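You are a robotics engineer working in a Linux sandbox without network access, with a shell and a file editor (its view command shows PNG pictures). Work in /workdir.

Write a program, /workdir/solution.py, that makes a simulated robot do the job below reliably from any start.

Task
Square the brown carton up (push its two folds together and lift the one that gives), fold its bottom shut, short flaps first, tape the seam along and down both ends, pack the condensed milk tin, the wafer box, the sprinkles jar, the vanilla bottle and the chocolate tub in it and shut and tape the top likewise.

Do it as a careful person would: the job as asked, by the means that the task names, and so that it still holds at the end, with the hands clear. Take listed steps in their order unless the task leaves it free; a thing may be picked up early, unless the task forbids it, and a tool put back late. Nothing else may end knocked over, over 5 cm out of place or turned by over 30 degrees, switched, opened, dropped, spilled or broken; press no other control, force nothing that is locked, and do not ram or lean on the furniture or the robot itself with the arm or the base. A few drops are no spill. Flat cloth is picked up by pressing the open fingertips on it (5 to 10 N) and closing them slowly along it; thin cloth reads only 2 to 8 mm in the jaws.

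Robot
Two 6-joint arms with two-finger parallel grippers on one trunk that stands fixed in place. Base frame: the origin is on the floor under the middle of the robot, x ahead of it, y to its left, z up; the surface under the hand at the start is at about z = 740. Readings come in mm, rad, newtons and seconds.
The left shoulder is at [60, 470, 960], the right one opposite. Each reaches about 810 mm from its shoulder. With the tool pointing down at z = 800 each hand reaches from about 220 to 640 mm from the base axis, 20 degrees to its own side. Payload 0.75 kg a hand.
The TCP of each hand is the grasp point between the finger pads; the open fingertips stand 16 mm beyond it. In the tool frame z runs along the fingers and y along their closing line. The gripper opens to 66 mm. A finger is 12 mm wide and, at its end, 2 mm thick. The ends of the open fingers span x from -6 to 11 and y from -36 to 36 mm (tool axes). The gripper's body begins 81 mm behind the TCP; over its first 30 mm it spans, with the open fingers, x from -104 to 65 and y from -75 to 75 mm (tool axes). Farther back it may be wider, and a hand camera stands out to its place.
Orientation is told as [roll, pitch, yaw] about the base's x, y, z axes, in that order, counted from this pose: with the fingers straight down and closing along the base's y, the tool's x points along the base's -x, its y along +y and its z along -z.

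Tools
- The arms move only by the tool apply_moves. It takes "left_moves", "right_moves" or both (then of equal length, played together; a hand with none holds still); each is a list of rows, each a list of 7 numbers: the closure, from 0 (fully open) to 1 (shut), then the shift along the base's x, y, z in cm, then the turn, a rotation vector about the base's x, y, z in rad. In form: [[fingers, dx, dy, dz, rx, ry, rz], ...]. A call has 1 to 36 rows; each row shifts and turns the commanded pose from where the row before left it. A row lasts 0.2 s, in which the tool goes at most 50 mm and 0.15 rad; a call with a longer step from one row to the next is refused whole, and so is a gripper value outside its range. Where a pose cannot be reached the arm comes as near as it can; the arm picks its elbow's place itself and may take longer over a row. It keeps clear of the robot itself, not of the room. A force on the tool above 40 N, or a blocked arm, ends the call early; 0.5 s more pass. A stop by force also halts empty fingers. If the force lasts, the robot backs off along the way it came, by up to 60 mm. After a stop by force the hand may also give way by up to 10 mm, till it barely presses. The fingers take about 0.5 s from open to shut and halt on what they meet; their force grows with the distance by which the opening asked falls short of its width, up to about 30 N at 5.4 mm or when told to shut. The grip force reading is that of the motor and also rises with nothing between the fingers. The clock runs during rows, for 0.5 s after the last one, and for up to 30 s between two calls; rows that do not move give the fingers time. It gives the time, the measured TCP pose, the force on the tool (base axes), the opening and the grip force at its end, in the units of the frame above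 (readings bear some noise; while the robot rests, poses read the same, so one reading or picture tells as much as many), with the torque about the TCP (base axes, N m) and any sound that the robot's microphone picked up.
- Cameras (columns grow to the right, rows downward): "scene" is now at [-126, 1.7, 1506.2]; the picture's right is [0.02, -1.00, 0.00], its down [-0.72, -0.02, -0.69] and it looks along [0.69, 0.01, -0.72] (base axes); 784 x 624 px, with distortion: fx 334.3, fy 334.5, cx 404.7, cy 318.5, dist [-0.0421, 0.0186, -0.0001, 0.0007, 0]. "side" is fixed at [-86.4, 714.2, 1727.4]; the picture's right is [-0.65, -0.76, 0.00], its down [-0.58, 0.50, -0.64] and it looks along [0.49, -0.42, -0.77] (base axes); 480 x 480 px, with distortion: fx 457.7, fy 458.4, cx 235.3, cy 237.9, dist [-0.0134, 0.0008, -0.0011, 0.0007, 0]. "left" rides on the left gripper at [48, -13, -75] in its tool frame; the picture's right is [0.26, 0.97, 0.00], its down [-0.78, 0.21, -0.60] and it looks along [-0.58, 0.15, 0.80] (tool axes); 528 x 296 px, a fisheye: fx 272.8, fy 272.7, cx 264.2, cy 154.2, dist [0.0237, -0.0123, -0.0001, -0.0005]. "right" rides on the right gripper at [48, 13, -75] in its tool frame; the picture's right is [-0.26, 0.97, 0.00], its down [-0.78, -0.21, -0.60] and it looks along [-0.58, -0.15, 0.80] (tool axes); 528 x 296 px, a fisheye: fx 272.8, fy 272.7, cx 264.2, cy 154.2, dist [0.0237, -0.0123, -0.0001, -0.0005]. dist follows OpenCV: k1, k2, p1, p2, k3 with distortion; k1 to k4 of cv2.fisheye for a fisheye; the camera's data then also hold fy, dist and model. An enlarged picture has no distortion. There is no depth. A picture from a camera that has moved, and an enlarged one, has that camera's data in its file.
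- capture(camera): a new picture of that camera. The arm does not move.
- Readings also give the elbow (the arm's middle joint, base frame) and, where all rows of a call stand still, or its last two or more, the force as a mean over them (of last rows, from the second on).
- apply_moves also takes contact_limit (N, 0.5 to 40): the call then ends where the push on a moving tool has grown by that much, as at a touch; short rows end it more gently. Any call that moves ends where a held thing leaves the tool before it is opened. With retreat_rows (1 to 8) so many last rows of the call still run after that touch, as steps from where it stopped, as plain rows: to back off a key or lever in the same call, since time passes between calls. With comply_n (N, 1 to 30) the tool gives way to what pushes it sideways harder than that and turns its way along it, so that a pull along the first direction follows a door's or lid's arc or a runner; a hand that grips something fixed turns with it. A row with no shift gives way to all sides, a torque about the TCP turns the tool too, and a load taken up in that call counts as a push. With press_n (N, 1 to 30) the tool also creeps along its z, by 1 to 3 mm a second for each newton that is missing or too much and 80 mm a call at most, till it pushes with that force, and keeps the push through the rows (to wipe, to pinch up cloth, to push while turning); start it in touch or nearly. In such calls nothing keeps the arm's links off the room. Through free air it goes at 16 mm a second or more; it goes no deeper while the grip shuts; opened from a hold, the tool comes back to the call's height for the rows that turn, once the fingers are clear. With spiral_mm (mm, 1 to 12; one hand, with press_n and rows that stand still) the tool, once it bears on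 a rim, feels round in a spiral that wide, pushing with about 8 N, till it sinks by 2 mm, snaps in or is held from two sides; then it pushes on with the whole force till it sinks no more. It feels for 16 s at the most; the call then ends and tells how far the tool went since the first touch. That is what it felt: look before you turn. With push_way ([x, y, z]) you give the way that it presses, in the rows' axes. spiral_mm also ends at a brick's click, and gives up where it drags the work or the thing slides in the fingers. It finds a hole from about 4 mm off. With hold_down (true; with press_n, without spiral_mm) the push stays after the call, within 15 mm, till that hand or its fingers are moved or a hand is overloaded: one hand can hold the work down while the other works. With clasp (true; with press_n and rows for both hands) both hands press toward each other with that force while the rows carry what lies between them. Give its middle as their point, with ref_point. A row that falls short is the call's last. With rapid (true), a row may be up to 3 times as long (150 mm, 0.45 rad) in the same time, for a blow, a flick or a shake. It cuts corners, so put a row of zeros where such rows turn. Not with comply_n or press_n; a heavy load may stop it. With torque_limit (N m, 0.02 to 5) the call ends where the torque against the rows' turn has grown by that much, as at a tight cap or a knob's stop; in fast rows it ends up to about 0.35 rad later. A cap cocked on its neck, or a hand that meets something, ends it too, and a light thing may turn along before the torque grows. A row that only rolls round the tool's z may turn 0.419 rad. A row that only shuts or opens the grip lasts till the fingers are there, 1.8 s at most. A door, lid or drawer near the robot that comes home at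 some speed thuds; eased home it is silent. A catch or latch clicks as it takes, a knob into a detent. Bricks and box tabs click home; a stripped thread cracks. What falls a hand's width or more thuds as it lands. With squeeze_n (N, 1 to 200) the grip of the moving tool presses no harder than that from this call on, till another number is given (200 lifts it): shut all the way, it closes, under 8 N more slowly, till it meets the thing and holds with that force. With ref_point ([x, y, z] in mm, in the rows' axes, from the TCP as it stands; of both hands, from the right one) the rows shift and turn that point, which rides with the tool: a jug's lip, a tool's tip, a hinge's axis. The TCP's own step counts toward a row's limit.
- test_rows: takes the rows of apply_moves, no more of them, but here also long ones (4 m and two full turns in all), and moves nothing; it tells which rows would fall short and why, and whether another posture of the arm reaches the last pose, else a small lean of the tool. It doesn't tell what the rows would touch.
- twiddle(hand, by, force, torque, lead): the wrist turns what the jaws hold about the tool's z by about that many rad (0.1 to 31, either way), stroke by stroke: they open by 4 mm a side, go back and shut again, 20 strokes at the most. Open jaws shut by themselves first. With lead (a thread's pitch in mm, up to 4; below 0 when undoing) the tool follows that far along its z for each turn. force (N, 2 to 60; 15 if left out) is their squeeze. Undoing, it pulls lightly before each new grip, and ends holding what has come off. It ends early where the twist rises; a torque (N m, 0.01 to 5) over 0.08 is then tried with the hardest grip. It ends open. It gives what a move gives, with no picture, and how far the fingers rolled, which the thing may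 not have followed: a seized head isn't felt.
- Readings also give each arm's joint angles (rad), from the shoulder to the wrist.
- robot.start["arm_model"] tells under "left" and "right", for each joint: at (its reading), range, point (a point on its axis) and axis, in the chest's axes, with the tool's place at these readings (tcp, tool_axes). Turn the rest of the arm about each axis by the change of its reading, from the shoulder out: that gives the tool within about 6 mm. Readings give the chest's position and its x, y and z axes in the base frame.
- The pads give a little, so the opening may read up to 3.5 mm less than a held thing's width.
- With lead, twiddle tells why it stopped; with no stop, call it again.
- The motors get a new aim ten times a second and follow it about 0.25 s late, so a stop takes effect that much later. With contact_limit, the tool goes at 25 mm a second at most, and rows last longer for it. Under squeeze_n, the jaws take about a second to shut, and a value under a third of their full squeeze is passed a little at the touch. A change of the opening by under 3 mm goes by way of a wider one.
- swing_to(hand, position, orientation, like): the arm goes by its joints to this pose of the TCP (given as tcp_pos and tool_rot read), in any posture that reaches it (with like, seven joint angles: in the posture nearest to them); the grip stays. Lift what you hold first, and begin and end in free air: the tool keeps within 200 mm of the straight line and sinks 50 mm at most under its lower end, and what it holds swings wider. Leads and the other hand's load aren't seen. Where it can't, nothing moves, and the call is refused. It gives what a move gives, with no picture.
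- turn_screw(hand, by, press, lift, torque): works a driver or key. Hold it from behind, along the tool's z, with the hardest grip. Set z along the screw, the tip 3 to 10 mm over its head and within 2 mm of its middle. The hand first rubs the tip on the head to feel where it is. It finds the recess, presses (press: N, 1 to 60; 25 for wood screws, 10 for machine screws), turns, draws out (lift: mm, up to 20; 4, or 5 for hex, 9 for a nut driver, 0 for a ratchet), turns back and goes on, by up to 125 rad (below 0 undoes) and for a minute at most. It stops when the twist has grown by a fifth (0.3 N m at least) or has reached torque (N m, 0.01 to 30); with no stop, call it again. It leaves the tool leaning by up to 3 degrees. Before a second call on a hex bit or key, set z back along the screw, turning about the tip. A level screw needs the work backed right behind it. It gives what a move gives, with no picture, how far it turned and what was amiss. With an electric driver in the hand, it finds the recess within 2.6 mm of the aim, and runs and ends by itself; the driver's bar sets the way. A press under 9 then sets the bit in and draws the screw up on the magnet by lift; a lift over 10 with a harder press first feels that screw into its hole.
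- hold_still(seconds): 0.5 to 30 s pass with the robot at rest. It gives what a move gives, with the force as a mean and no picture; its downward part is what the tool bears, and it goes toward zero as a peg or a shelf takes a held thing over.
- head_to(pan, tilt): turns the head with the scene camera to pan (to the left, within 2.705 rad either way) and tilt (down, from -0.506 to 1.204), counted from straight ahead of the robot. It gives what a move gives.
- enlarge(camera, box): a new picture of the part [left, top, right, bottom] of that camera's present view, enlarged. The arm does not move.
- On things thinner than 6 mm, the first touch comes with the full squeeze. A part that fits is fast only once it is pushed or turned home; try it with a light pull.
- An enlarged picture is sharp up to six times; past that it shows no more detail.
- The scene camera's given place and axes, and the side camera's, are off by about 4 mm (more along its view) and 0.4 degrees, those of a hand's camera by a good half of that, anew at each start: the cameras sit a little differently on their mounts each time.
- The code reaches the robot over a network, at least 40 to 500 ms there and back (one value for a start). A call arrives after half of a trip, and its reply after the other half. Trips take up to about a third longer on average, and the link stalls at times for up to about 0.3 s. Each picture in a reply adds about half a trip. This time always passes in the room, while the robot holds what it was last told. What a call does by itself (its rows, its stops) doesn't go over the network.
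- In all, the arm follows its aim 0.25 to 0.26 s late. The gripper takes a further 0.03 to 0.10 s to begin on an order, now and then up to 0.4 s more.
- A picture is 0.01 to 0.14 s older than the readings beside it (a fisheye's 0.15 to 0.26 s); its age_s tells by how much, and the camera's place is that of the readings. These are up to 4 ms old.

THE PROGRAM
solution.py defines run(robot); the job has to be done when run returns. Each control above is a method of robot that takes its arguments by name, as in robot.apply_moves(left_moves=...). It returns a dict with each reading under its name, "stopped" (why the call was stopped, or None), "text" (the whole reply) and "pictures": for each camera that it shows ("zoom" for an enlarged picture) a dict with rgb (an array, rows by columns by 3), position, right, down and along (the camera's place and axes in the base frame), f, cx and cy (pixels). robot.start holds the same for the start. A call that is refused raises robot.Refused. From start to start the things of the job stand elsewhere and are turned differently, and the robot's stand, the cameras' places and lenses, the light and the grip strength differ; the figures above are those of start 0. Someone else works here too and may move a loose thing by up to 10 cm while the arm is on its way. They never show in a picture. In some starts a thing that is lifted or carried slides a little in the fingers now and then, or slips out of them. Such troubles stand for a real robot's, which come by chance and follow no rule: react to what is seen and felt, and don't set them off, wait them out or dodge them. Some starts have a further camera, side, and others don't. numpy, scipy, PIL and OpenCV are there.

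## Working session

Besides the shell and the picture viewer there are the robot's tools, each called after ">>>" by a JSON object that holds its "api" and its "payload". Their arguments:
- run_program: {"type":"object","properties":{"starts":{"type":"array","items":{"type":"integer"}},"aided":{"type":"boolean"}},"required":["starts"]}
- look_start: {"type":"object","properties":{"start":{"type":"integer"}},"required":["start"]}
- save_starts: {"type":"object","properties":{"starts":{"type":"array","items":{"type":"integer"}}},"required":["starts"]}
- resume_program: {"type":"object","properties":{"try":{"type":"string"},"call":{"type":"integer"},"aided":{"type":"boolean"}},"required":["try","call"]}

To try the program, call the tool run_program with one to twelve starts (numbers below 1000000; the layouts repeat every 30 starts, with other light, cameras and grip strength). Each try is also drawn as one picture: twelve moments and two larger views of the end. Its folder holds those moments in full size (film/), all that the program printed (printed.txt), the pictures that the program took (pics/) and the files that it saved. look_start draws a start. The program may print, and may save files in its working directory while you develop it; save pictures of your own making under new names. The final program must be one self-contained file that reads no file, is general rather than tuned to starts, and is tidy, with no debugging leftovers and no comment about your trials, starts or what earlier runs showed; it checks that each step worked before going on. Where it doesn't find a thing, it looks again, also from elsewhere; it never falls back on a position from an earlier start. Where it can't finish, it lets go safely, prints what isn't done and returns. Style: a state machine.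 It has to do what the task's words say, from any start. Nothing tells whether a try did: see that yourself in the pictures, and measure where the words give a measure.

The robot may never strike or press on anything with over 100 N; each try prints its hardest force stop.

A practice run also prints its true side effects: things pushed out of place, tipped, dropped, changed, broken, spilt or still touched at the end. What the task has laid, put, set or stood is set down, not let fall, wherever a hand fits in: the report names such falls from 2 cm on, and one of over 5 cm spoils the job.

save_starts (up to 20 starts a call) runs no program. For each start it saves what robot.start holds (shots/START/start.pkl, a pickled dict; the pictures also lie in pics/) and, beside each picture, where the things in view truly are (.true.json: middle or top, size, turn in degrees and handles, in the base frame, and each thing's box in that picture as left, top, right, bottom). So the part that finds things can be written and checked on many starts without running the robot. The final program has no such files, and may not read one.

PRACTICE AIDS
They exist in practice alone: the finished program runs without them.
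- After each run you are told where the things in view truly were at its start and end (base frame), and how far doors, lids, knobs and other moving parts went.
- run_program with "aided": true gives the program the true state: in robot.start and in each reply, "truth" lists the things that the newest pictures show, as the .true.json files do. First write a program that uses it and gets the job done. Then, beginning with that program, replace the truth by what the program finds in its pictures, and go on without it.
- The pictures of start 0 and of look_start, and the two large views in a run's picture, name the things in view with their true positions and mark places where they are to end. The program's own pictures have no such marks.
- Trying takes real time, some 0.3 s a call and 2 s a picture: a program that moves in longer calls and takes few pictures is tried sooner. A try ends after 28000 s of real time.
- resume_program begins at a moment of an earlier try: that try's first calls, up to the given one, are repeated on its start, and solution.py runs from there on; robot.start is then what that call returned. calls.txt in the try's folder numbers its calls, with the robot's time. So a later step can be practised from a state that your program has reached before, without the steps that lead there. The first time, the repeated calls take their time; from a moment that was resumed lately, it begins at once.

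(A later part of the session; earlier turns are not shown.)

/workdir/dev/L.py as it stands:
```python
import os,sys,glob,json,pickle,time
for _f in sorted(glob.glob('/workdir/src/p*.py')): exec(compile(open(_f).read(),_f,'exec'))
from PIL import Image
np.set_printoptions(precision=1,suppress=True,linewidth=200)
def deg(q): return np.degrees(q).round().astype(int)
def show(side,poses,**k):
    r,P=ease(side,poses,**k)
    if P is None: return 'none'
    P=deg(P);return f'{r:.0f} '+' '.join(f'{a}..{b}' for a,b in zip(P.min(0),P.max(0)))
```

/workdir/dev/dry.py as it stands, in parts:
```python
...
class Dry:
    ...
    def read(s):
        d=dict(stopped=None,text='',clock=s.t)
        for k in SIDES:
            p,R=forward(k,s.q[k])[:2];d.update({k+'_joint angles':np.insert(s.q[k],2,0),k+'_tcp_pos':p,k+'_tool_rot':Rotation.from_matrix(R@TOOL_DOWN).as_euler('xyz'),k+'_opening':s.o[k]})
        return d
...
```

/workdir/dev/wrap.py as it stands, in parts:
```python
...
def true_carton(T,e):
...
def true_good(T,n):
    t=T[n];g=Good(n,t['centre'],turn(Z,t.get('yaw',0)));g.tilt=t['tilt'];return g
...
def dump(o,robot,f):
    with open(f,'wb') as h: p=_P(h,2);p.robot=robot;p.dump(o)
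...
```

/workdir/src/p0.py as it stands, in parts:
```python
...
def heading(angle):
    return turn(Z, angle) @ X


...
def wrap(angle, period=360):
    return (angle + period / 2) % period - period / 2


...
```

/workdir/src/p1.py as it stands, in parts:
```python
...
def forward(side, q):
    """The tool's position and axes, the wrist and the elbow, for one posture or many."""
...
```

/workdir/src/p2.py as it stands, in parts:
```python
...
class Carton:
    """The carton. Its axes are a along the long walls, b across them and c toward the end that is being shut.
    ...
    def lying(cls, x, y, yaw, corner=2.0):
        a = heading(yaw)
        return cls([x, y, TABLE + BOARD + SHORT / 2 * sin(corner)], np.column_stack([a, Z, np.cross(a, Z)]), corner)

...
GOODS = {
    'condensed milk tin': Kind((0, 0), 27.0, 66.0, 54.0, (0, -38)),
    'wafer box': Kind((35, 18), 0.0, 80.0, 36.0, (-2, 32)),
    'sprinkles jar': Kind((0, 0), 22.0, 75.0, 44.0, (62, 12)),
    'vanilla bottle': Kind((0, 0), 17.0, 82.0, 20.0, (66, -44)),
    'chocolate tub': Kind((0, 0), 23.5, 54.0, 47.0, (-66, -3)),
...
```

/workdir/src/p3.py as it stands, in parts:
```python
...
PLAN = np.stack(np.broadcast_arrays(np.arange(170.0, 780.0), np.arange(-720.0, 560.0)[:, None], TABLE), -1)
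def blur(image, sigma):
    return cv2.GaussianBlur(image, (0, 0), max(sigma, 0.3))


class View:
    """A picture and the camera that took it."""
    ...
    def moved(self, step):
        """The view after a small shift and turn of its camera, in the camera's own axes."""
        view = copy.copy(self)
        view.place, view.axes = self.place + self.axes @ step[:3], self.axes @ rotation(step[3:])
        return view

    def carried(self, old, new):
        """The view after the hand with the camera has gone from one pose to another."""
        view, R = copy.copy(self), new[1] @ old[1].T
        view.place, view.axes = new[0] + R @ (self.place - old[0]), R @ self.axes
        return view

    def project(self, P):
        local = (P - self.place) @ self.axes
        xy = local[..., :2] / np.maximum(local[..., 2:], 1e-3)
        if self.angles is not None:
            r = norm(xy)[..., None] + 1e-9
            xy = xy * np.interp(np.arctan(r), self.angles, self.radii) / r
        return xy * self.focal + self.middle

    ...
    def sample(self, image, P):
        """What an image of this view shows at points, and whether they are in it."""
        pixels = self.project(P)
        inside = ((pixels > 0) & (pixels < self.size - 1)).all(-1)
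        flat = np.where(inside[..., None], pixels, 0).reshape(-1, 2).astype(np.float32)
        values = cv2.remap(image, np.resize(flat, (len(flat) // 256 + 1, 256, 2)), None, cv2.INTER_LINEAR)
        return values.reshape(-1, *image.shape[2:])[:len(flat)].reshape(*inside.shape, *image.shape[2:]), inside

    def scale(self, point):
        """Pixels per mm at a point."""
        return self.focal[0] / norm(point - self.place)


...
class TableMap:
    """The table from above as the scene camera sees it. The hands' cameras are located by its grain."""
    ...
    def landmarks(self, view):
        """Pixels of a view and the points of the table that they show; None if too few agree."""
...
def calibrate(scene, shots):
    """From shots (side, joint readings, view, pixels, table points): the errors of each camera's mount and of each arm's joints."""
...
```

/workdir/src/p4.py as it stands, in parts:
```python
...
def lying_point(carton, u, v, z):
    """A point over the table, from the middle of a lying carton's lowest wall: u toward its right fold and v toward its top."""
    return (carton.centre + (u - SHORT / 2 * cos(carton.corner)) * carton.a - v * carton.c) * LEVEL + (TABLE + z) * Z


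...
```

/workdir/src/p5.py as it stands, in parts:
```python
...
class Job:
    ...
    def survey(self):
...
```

```bash
cd /workdir; cat dev/m.py; ls runs/064_*/ | head -20; nproc; free -g
```

```text
#!/usr/bin/env python3
# usage: m.py cols width files...  -> v/a.jpg
import sys,numpy as np,cv2,os
cols=int(sys.argv[1]);W=int(sys.argv[2]);fs=sys.argv[3:]
ims=[]
for f in fs:
    im=cv2.imread(f)
    if im is None: print('missing',f); continue
    im=cv2.resize(im,(W,int(im.shape[0]*W/im.shape[1])),interpolation=cv2.INTER_AREA if W<im.shape[1] else cv2.INTER_CUBIC)
    lab=os.path.basename(f)[:-4]
    if len({os.path.dirname(g) for g in fs})>1: lab=os.path.basename(os.path.dirname(f)).split('start')[-1]+' '+lab
    cv2.putText(im,lab,(4,14),0,.5,(0,0,0),3);cv2.putText(im,lab,(4,14),0,.5,(0,255,255),1)
    ims.append(im)
rows=[]
for i in range(0,len(ims),cols):
    r=ims[i:i+cols];H=max(x.shape[0] for x in r)
    row=np.zeros((H,W*cols,3),np.uint8)
    for j,x in enumerate(r): row[:x.shape[0],j*W:(j+1)*W]=x
    rows.append(row)
cv2.imwrite(os.environ.get('O','/workdir/v/a.jpg'),np.vstack(rows),[1,90])
runs/064_start1/:
calls.txt
film
film.png
pics
printed.txt
solution.py
survey.pkl

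runs/064_start13/:
calls.txt
film
film.png
pics
printed.txt
solution.py
survey.pkl

runs/064_start15/:
calls.txt
2
               total        used        free      shared  buff/cache   available
Mem:               3           0           3           0           0           3
Swap:              0           0           0
```

```bash
cd /workdir && cat > dev/S.py <<'E'
exec(open('/workdir/dev/L.py').read())
exec(open('/workdir/dev/wrap.py').read().split('def snap')[0])
def mv(d):
    v=View.__new__(View);v.__dict__.update(d);return v
SS=(1,2,4,8,9,13,15,18,19,21,23,29)
def load(s):
    D=pickle.load(open(f'/workdir/runs/064_start{s}/survey.pkl','rb'))
    D['native']=mv(D['native']);D['scene']=[mv(d) for d in D['scene']];D['wrist']=[(a,q,mv(d)) for a,q,d in D['wrist']];return D
def sheet(ims,cols,f='/workdir/v/a.jpg',w=None):
    ims=[np.asarray(i) for i in ims];ims=[np.dstack([i]*3) if i.ndim==2 else i for i in ims];ims=[np.clip(i,0,255).astype(np.uint8) for i in ims]
    if w: ims=[cv2.resize(i,(w,int(i.shape[0]*w/i.shape[1])),interpolation=cv2.INTER_AREA) for i in ims]
    H,W=max(i.shape[0] for i in ims),max(i.shape[1] for i in ims);R=(len(ims)+cols-1)//cols;o=np.zeros((R*H,cols*W,3),np.uint8)
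    for k,i in enumerate(ims): o[k//cols*H:k//cols*H+i.shape[0],k%cols*W:k%cols*W+i.shape[1]]=i
    Image.fromarray(o).save(f,quality=90)
E
python3 - <<'E'
exec(open('/workdir/dev/S.py').read())
D=load(23)
print([v.size for v in D['scene']],[round(v.scale(np.array([450,0,740])),2) for v in D['scene']],list(D['truth']))
sheet([v.rgb for v in D['scene']],2)
E
```

```text
[array([784, 630]), array([784, 630]), array([784, 630]), array([784, 630])] [np.float64(1.16), np.float64(1.14), np.float64(0.98), np.float64(1.08)] ['brown carton', 'condensed milk tin', 'inside', 'wafer box', 'sprinkles jar', 'vanilla bottle', 'chocolate tub', 'coil spring', 'lock knob', 'crank paddle', 'avocado wedge', 'back bottom flap', 'oak peg board', 'right bottom flap', 'back wall', 'blue tasting dish', 'right wall', 'yellow pudding basin', 'green tape gun', 'back top flap', 'right top flap', 'front bottom flap', 'push pop lid', 'avocado cube', 'food mill leaflet', 'sieve disc', 'left wall', 'left bottom flap', 'carton leaflet', 'front top flap', 'left top flap']
```

View /workdir/v/a.jpg

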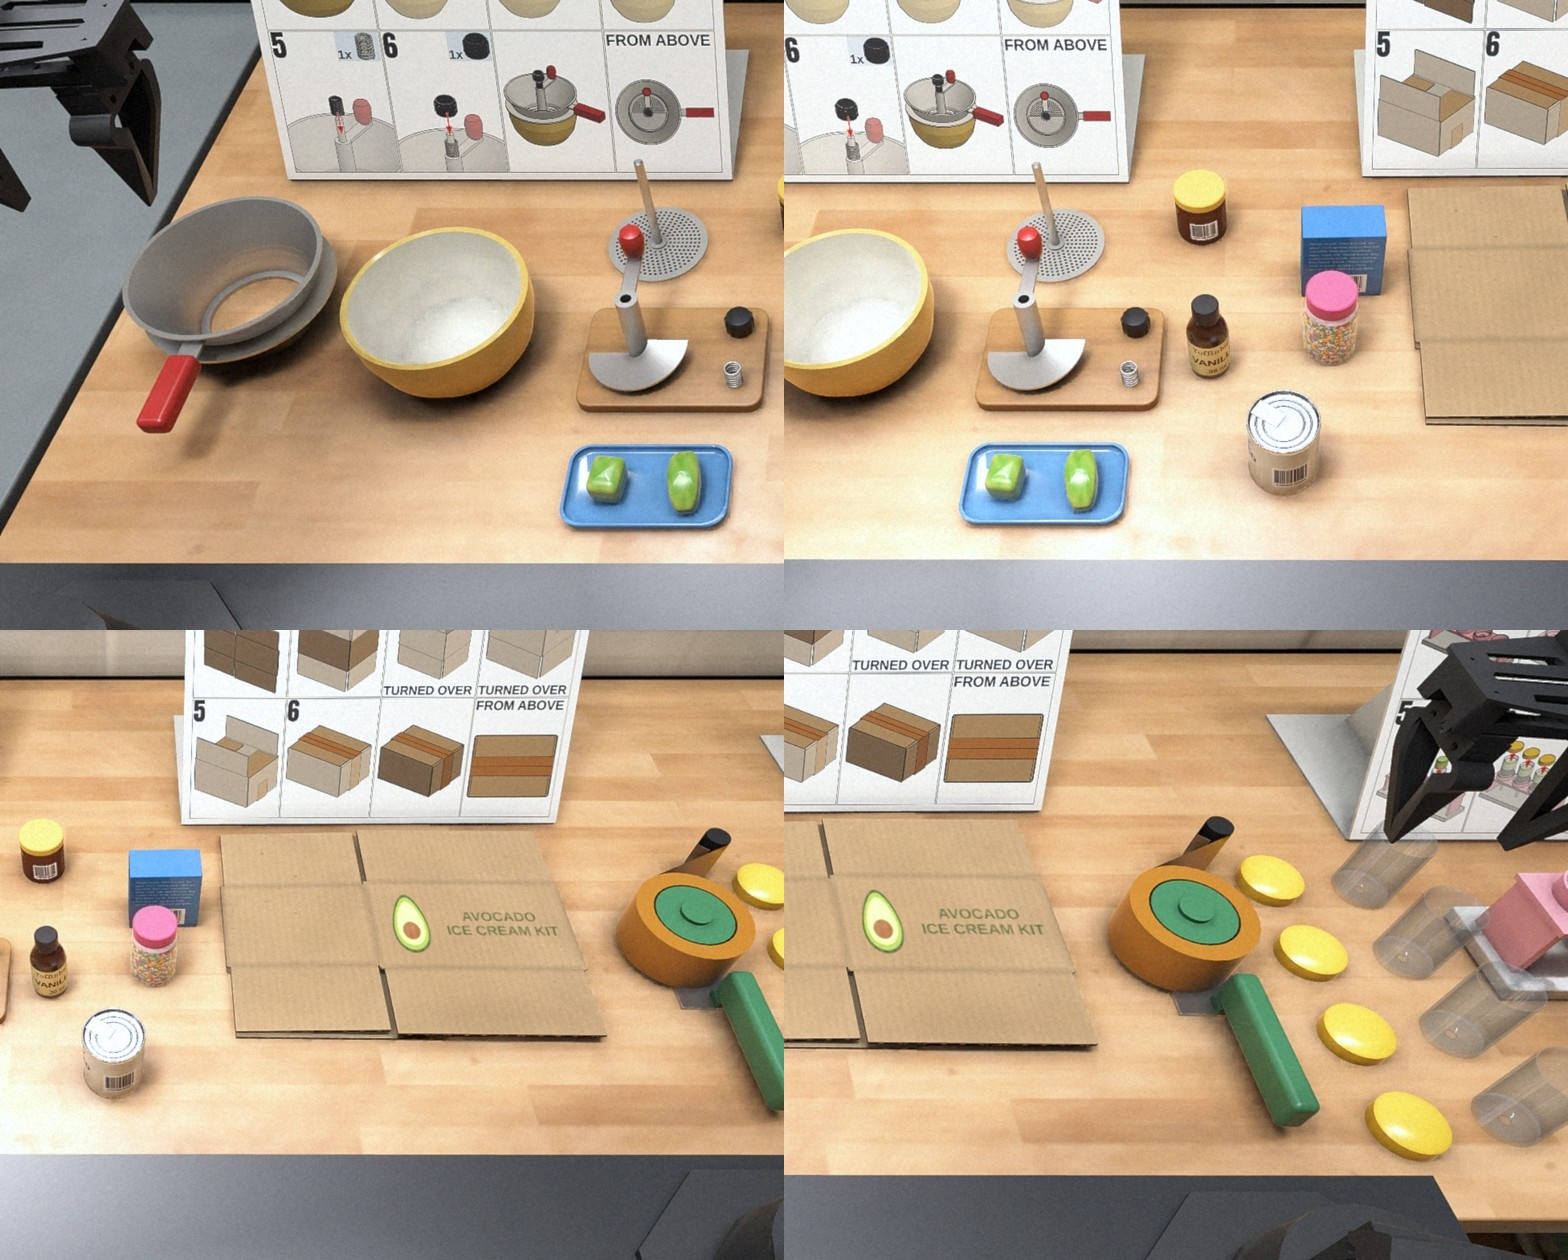

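```bash
cd /workdir && python3 - <<'E'
exec(open('/workdir/dev/S.py').read())
ims=[]
for s in SS:
    D=load(s);tot=0;w=0
    for v in D['scene']:
        r,seen=v.sample(v.rgb,PLAN);tot=tot+r*seen[...,None].astype(float);w=w+seen
    im=(tot/np.maximum(w,1)[...,None]).astype(np.uint8).transpose(1,0,2)[::-1,::-1].copy()
    cv2.putText(im,str(s),(10,60),0,2,(255,0,0),4);ims.append(im)
sheet(ims,3,w=600)
E
```

```text
(no output)
```

View /workdir/v/a.jpg

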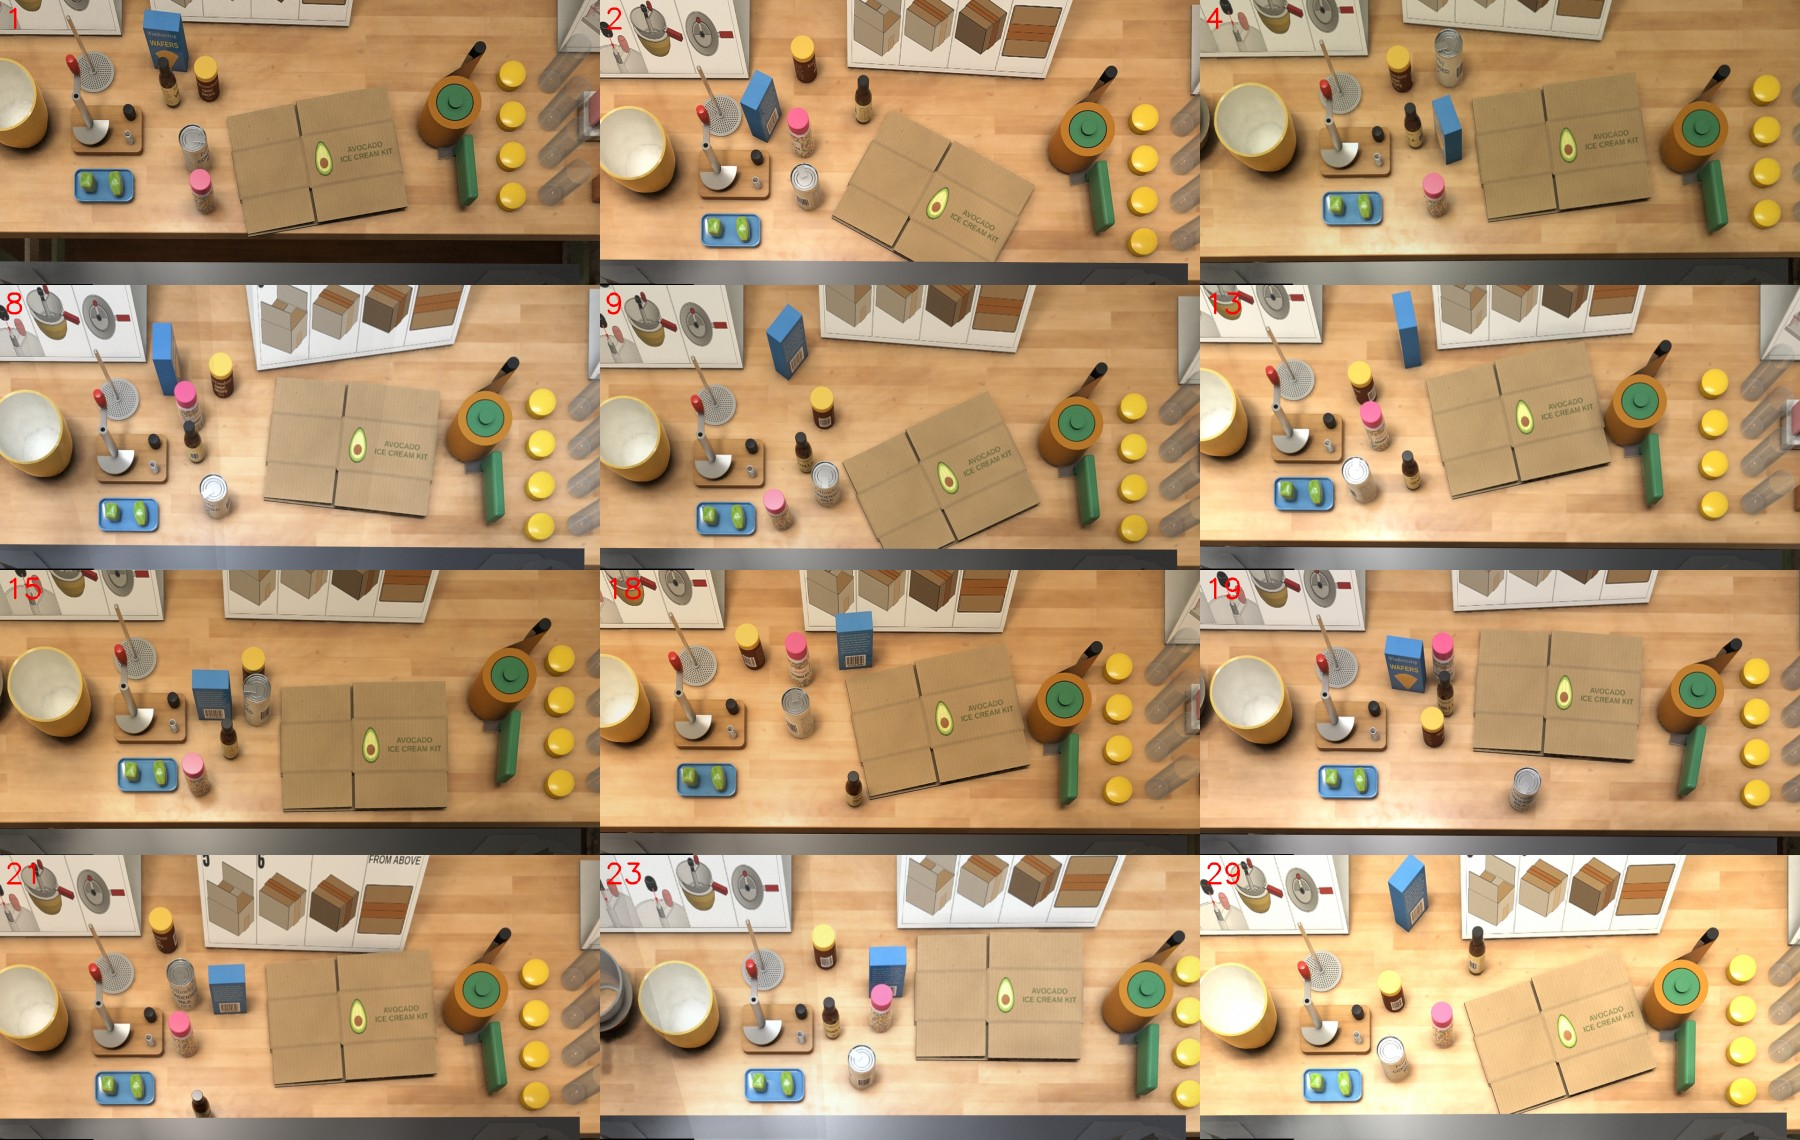

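```bash
cd /workdir && python3 - <<'E'
exec(open('/workdir/dev/S.py').read())
D=load(21)
sheet([v.rgb for a,q,v in D['wrist']],4,w=400)
for a,q,v in D['wrist']: print(a,v.place.round(),v.axes[:,2])
E
```

```text
left [ 553.  344. 1070.] [-0.4 -0.4 -0.8]
left [ 466.   55. 1008.] [-0.1 -0.1 -1. ]
left [ 254.   -2. 1033.] [ 0.5  0.5 -0.7]
left [ 398.  150. 1006.] [ 0.8  0.1 -0.6]
left [ 281.  222. 1083.] [ 0.   0.1 -1. ]
left [ 276.   64. 1082.] [ 0.1  0.2 -1. ]
left [ 569.  121. 1066.] [-0.  -0.2 -1. ]
left [ 547.  346. 1028.] [-0.4 -0.4 -0.8]
right [ 552. -345. 1071.] [-0.4  0.4 -0.8]
right [ 464.  -55. 1011.] [-0.   0.1 -1. ]
right [ 254.    3. 1037.] [ 0.5 -0.5 -0.7]
right [ 399. -152. 1008.] [ 0.8 -0.1 -0.6]
right [ 282. -224. 1086.] [ 0.  -0.1 -1. ]
right [ 273.  -65. 1083.] [ 0.1 -0.2 -1. ]
right [ 566. -122. 1066.] [-0.   0.2 -1. ]
right [ 545. -348. 1030.] [-0.4  0.4 -0.8]
```

View /workdir/v/a.jpg

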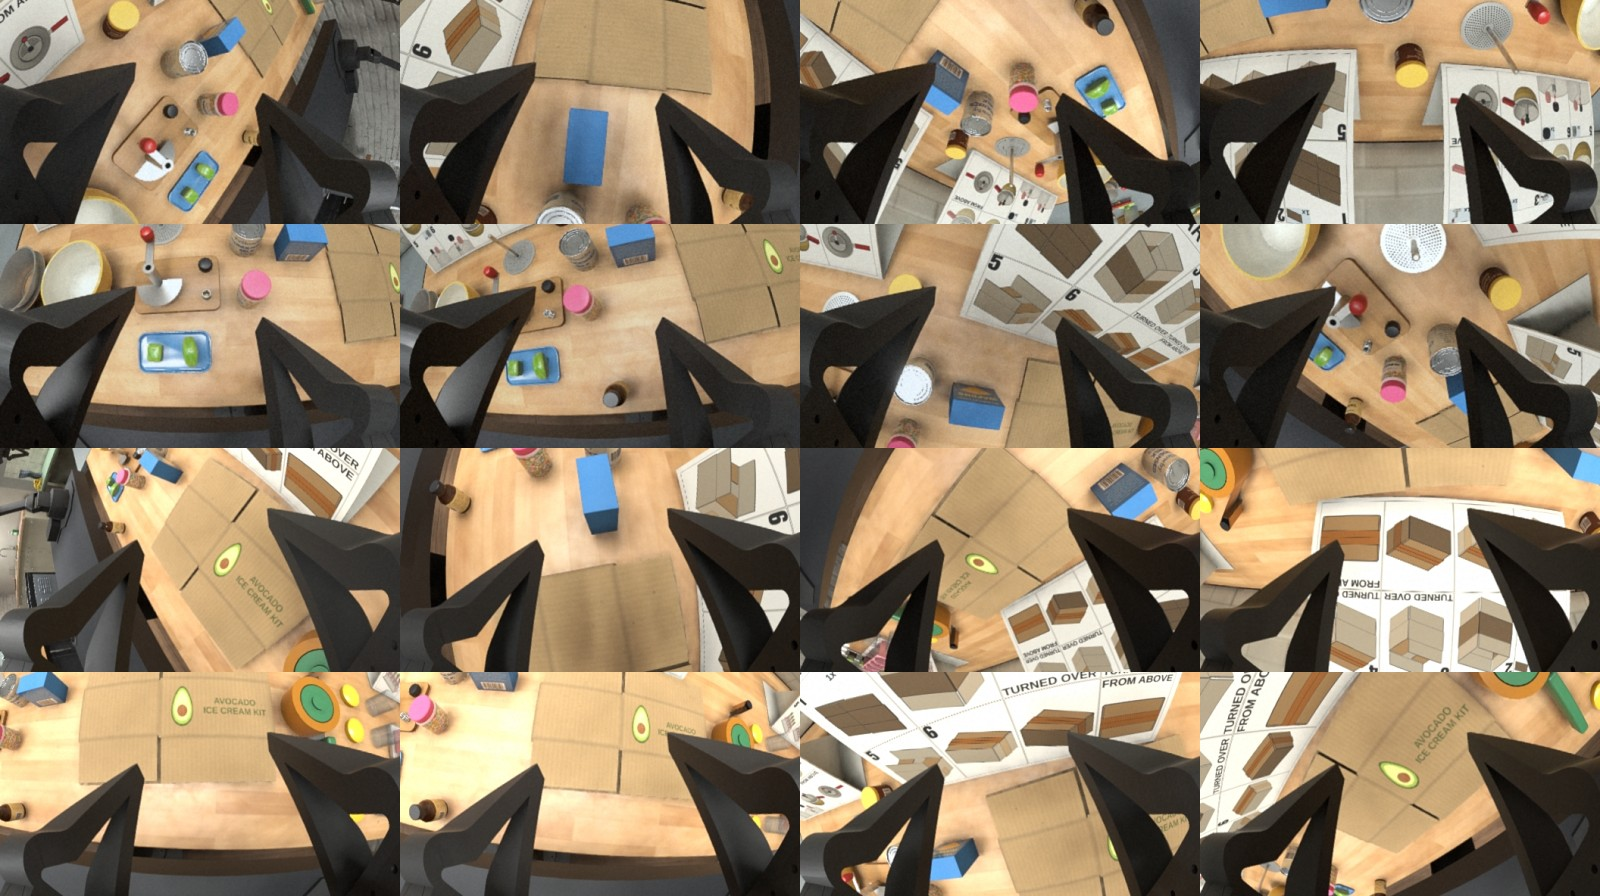

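```bash
cd /workdir && python3 - <<'E'
exec(open('/workdir/dev/S.py').read())
ims=[]
for s in (1,8,29):
    D=load(s);v=D['scene'][2];L=np.log(blur(v.rgb.astype(np.float32),1.2)+4)
    rg,gb=L[...,0]-L[...,1],L[...,1]-L[...,2]
    h=rg-0.6*gb
    ims+= [v.rgb,(h-np.median(h))*1200+128,(gb-np.median(gb))*500+128]
sheet(ims,3,w=500)
E
```

```text
(no output)
```

View /workdir/v/a.jpg

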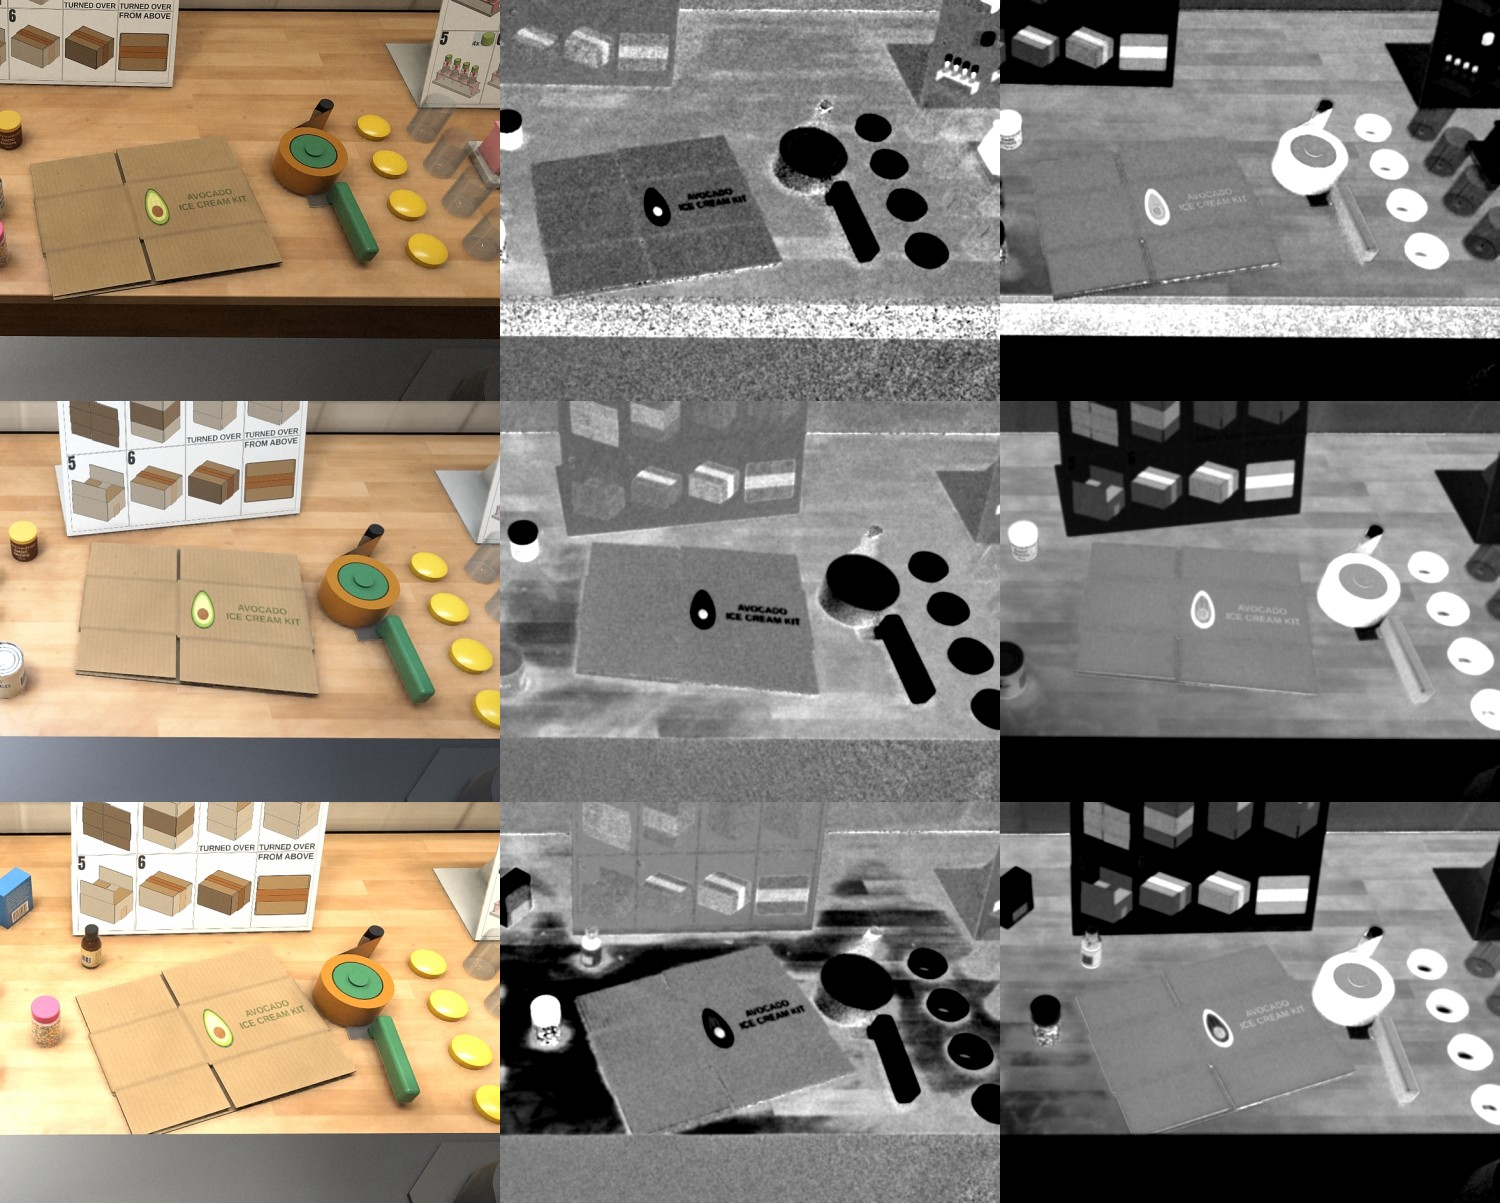

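```bash
cd /workdir && cat > dev/v1.py <<'E'
exec(open('/workdir/dev/S.py').read())
def surface(flat):
    u,v=(PLAN-lying_point(flat,0,0,0))@flat.a,(PLAN-flat.centre)@flat.c
    h=np.interp(u,[-100,50,250],[7,12.3,12.3])*((u>-102)&(u<252)&(abs(v)<131))
    return PLAN+h[...,None]*Z
if __name__=='__main__':
  for s in map(int,sys.argv[1:]):
    D=load(s);flat=true_carton(D['truth'],Carton.lying(450,-150,-90));t0=time.time()
    M=TableMap(D['scene'],surface(flat));shots=[];ns=[]
    for a,q,v in D['wrist']:
        l=M.landmarks(v);ns.append(len(l[0]) if l else 0)
        if l: shots.append((a,q,v,*l))
    t1=time.time();m,o,e=calibrate(D['native'],shots)
    print(s,ns,f'{e:.2f} t{t1-t0:.0f}+{time.time()-t1:.0f}',np.degrees(o['left']),np.degrees(o['right']),m['scene']*[1,1,1,57,57,57],flush=True)
    pickle.dump((m,o,[(a,q,v.__dict__,p,P) for a,q,v,p,P in shots]),open(f'/workdir/v/cal{s}.pkl','wb'))
E
export OMP_NUM_THREADS=1; python3 dev/v1.py 1 2 4 8 9 13 > /tmp/a & python3 dev/v1.py 15 18 19 21 23 29 >/tmp/b; wait; cat /tmp/a /tmp/b
```

```text
1 [63, 110, 81, 68, 157, 170, 130, 83, 144, 91, 158, 131, 148, 148, 182, 144] 0.32 t8+1 [-0.1  0.   0.1 -0.3  1.  -0.6] [ 0.7  0.4 -0.5 -1.5  0.5 -2.3] [-0.6 -0.9 -7.8  0.2  0.1 -0.4]
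2 [78, 116, 115, 76, 141, 212, 67, 53, 141, 84, 182, 86, 176, 199, 73, 123] 0.30 t8+1 [ 0.8  0.2 -0.3 -1.3 -0.2 -0.5] [-0.8  0.3 -0.4  1.6  1.5 -1.5] [-2.7 -0.7 -1.8  0.  -0.2  0. ]
4 [52, 98, 112, 74, 126, 170, 85, 50, 157, 56, 240, 135, 164, 226, 135, 182] 0.34 t9+1 [ 1.2  0.5 -0.7 -1.7 -0.5 -1.8] [-0.4  0.2  0.2 -0.1  1.2 -1.5] [-4.9 -3.8 -1.5 -0.3  0.4  0.9]
8 [53, 105, 99, 80, 145, 157, 82, 63, 250, 103, 286, 141, 241, 229, 113, 198] 0.32 t8+1 [ 0.4 -0.1  0.4 -2.3  0.7 -2.2] [-0.7 -0.   0.1  2.9 -0.1  2. ] [-0.8 -1.5 -1.6 -0.2 -0.3 -0.5]
9 [93, 108, 116, 91, 164, 215, 67, 58, 218, 57, 265, 153, 258, 279, 91, 217] 0.37 t8+1 [ 1.2  0.3  0.1 -1.9 -2.   0.7] [-0.3  0.2  0.  -1.   0.7  2.5] [ 2.5 -1.8 -6.6  0.3  0.4  0.3]
13 [150, 158, 173, 144, 193, 197, 151, 98, 166, 102, 244, 119, 234, 239, 134, 178] 0.38 t8+1 [-0.2  0.3 -0.5  0.6 -0.9  0.4] [ 2.1  0.7 -0.9 -6.4 -0.7  1.1] [ 3.7 -6.2 -0.2  0.2 -0.1 -0.4]
15 [46, 69, 86, 97, 94, 120, 54, 65, 229, 54, 280, 178, 228, 216, 96, 219] 0.33 t8+1 [-0.7 -0.   0.2 -0.6  0.5  0.7] [ 0.8  0.5 -0.5  0.5 -2.8 -1.3] [ 2.  -5.   1.4 -0.4 -0.1 -0.7]
18 [132, 126, 186, 128, 220, 237, 124, 106, 205, 82, 215, 141, 195, 223, 124, 188] 0.27 t9+1 [ 0.5  0.1  0.1 -0.2 -2.6 -1.6] [-0.6  0.1  0.   0.4 -0.2 -0.9] [-6.5 -6.6  5.8  0.2  0.2  0.2]
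19 [64, 75, 96, 80, 119, 106, 94, 83, 170, 76, 205, 183, 122, 154, 152, 175] 0.46 t8+1 [-0.7  0.  -0.   2.1  0.6 -0.7] [-1.7 -0.4  1.   4.9 -0.2 -3.8] [ 1.  -1.1  1.6  0.3  0.4 -0.3]
21 [45, 75, 69, 48, 104, 140, 36, 36, 214, 55, 211, 92, 223, 226, 88, 183] 0.34 t7+1 [ 0.3  0.1  0.1 -1.1  0.3  1.3] [-0.2  0.3 -0.3  1.2  0.3 -1.3] [ 1.2 -5.3 -3.  -0.2  0.3  0.1]
23 [61, 54, 66, 68, 104, 148, 80, 52, 144, 57, 200, 137, 119, 147, 57, 140] 0.35 t8+1 [-0.6  0.  -0.1  0.6 -0.9  2.9] [-1.   0.  -0.1  4.  -2.5  0.7] [-1.3 -4.3  7.2  0.  -0.1 -0.3]
29 [120, 97, 107, 97, 112, 161, 64, 63, 199, 66, 259, 103, 238, 220, 54, 175] 0.28 t8+1 [-0.8 -0.3  0.8  1.   0.4 -1.1] [ 1.5  0.5 -0.5 -2.7 -1.4  0.6] [  0.6  -3.6 -11.   -0.3  -0.6  -0.1]
```

```bash
cd /workdir && cat >> dev/S.py <<'E'
def loadc(s):
    D=load(s);m,o,sh=pickle.load(open(f'/workdir/v/cal{s}.pkl','rb'))
    R=D['native'].axes
    D['scene']=[v.carried((D['native'].place,R),(D['native'].moved(m['scene']).place,D['native'].moved(m['scene']).axes)) for v in D['scene']]
    D['wrist']=[(a,q+o[a],v.moved(m[a]).carried(forward(a,q),forward(a,q+o[a]))) for a,q,v in D['wrist']]
    return D
E
python3 - <<'E'
exec(open('/workdir/dev/S.py').read())
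D=load(1);print(np.abs(D['native'].axes-D['scene'][0].axes).max())
st={};ims=[]
for s in SS:
    D=loadc(s)
    for n in GOODS:
        g=true_good(D['truth'],n);k=g.kind
        for v in D['scene'][1:2]:
            L=np.log(blur(v.rgb.astype(np.float32),2.5)+4);tb,ok=v.sample(L,PLAN[::8,80:470:8]);tb=tb[ok&(tb[...,0]>tb[...,2]+.25)];tb=np.median(tb,0)
            f=lambda c:[c.mean()-tb.mean(),c[0]-c[1],c[1]-c[2]]
            st.setdefault('table',[]).append(f(tb))
            c,ok=v.sample(L,np.array([g.centre+k.height/2*Z,g.centre-0.1*k.height*Z]))
            if ok.all(): st.setdefault(n+' top',[]).append(f(c[0]));st.setdefault(n+' body',[]).append(f(c[1]))
            if s in (4,8,29):
                u=v.project(g.centre).astype(int);im=cv2.resize(np.pad(v.rgb,((60,60),(60,60),(0,0)))[u[1]:u[1]+120,u[0]:u[0]+120],None,fx=2.6,fy=2.6,interpolation=cv2.INTER_CUBIC)
                ar=heading(np.arange(0,360,15));rim=(ar*k.radius+np.clip(1.7*ar,-1,1)*[*k.half,0])@g.axes.T
                for z in (-1,1):
                    for p in (v.project(g.centre+rim+z*k.height/2*Z)-u+60.5)*2.6-.5: cv2.circle(im,tuple(p.round().astype(int).tolist()),1,(0,255,0),-1)
                ims.append(im)
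np.set_printoptions(precision=2)
for k,v in st.items(): print(k,np.min(v,0),np.median(v,0),np.max(v,0))
sheet(ims,5)
E
```

```text
0.0
table [0.   0.2  0.26] [0.   0.24 0.37] [0.   0.28 0.45]
condensed milk tin top [-0.15 -0.04 -0.02] [0.21 0.02 0.03] [0.46 0.08 0.17]
condensed milk tin body [-0.23 -0.02 -0.01] [-0.02  0.15  0.22] [0.39 0.24 0.38]
wafer box top [-0.11 -0.53 -0.37] [-0.06 -0.5  -0.29] [-0.01 -0.43 -0.23]
wafer box body [-0.7  -0.44 -0.32] [-0.52 -0.1  -0.06] [-0.41  0.1   0.22]
sprinkles jar top [ 0.04  0.36 -0.36] [ 0.12  0.62 -0.22] [ 0.36  0.84 -0.06]
sprinkles jar body [-0.64  0.16 -0.01] [-0.3   0.31  0.1 ] [-0.09  0.66  0.34]
vanilla bottle top [-0.92 -0.02 -0.05] [-0.75  0.05  0.06] [0.32 0.08 0.1 ]
vanilla bottle body [-2.14  0.26  0.25] [-1.13  0.42  0.52] [-0.57  0.78  0.85]
chocolate tub top [ 0.06 -0.    0.49] [0.13 0.17 0.77] [0.18 0.22 0.92]
chocolate tub body [-1.22  0.05  0.09] [-0.61  0.41  0.8 ] [0.05 0.69 0.96]
```

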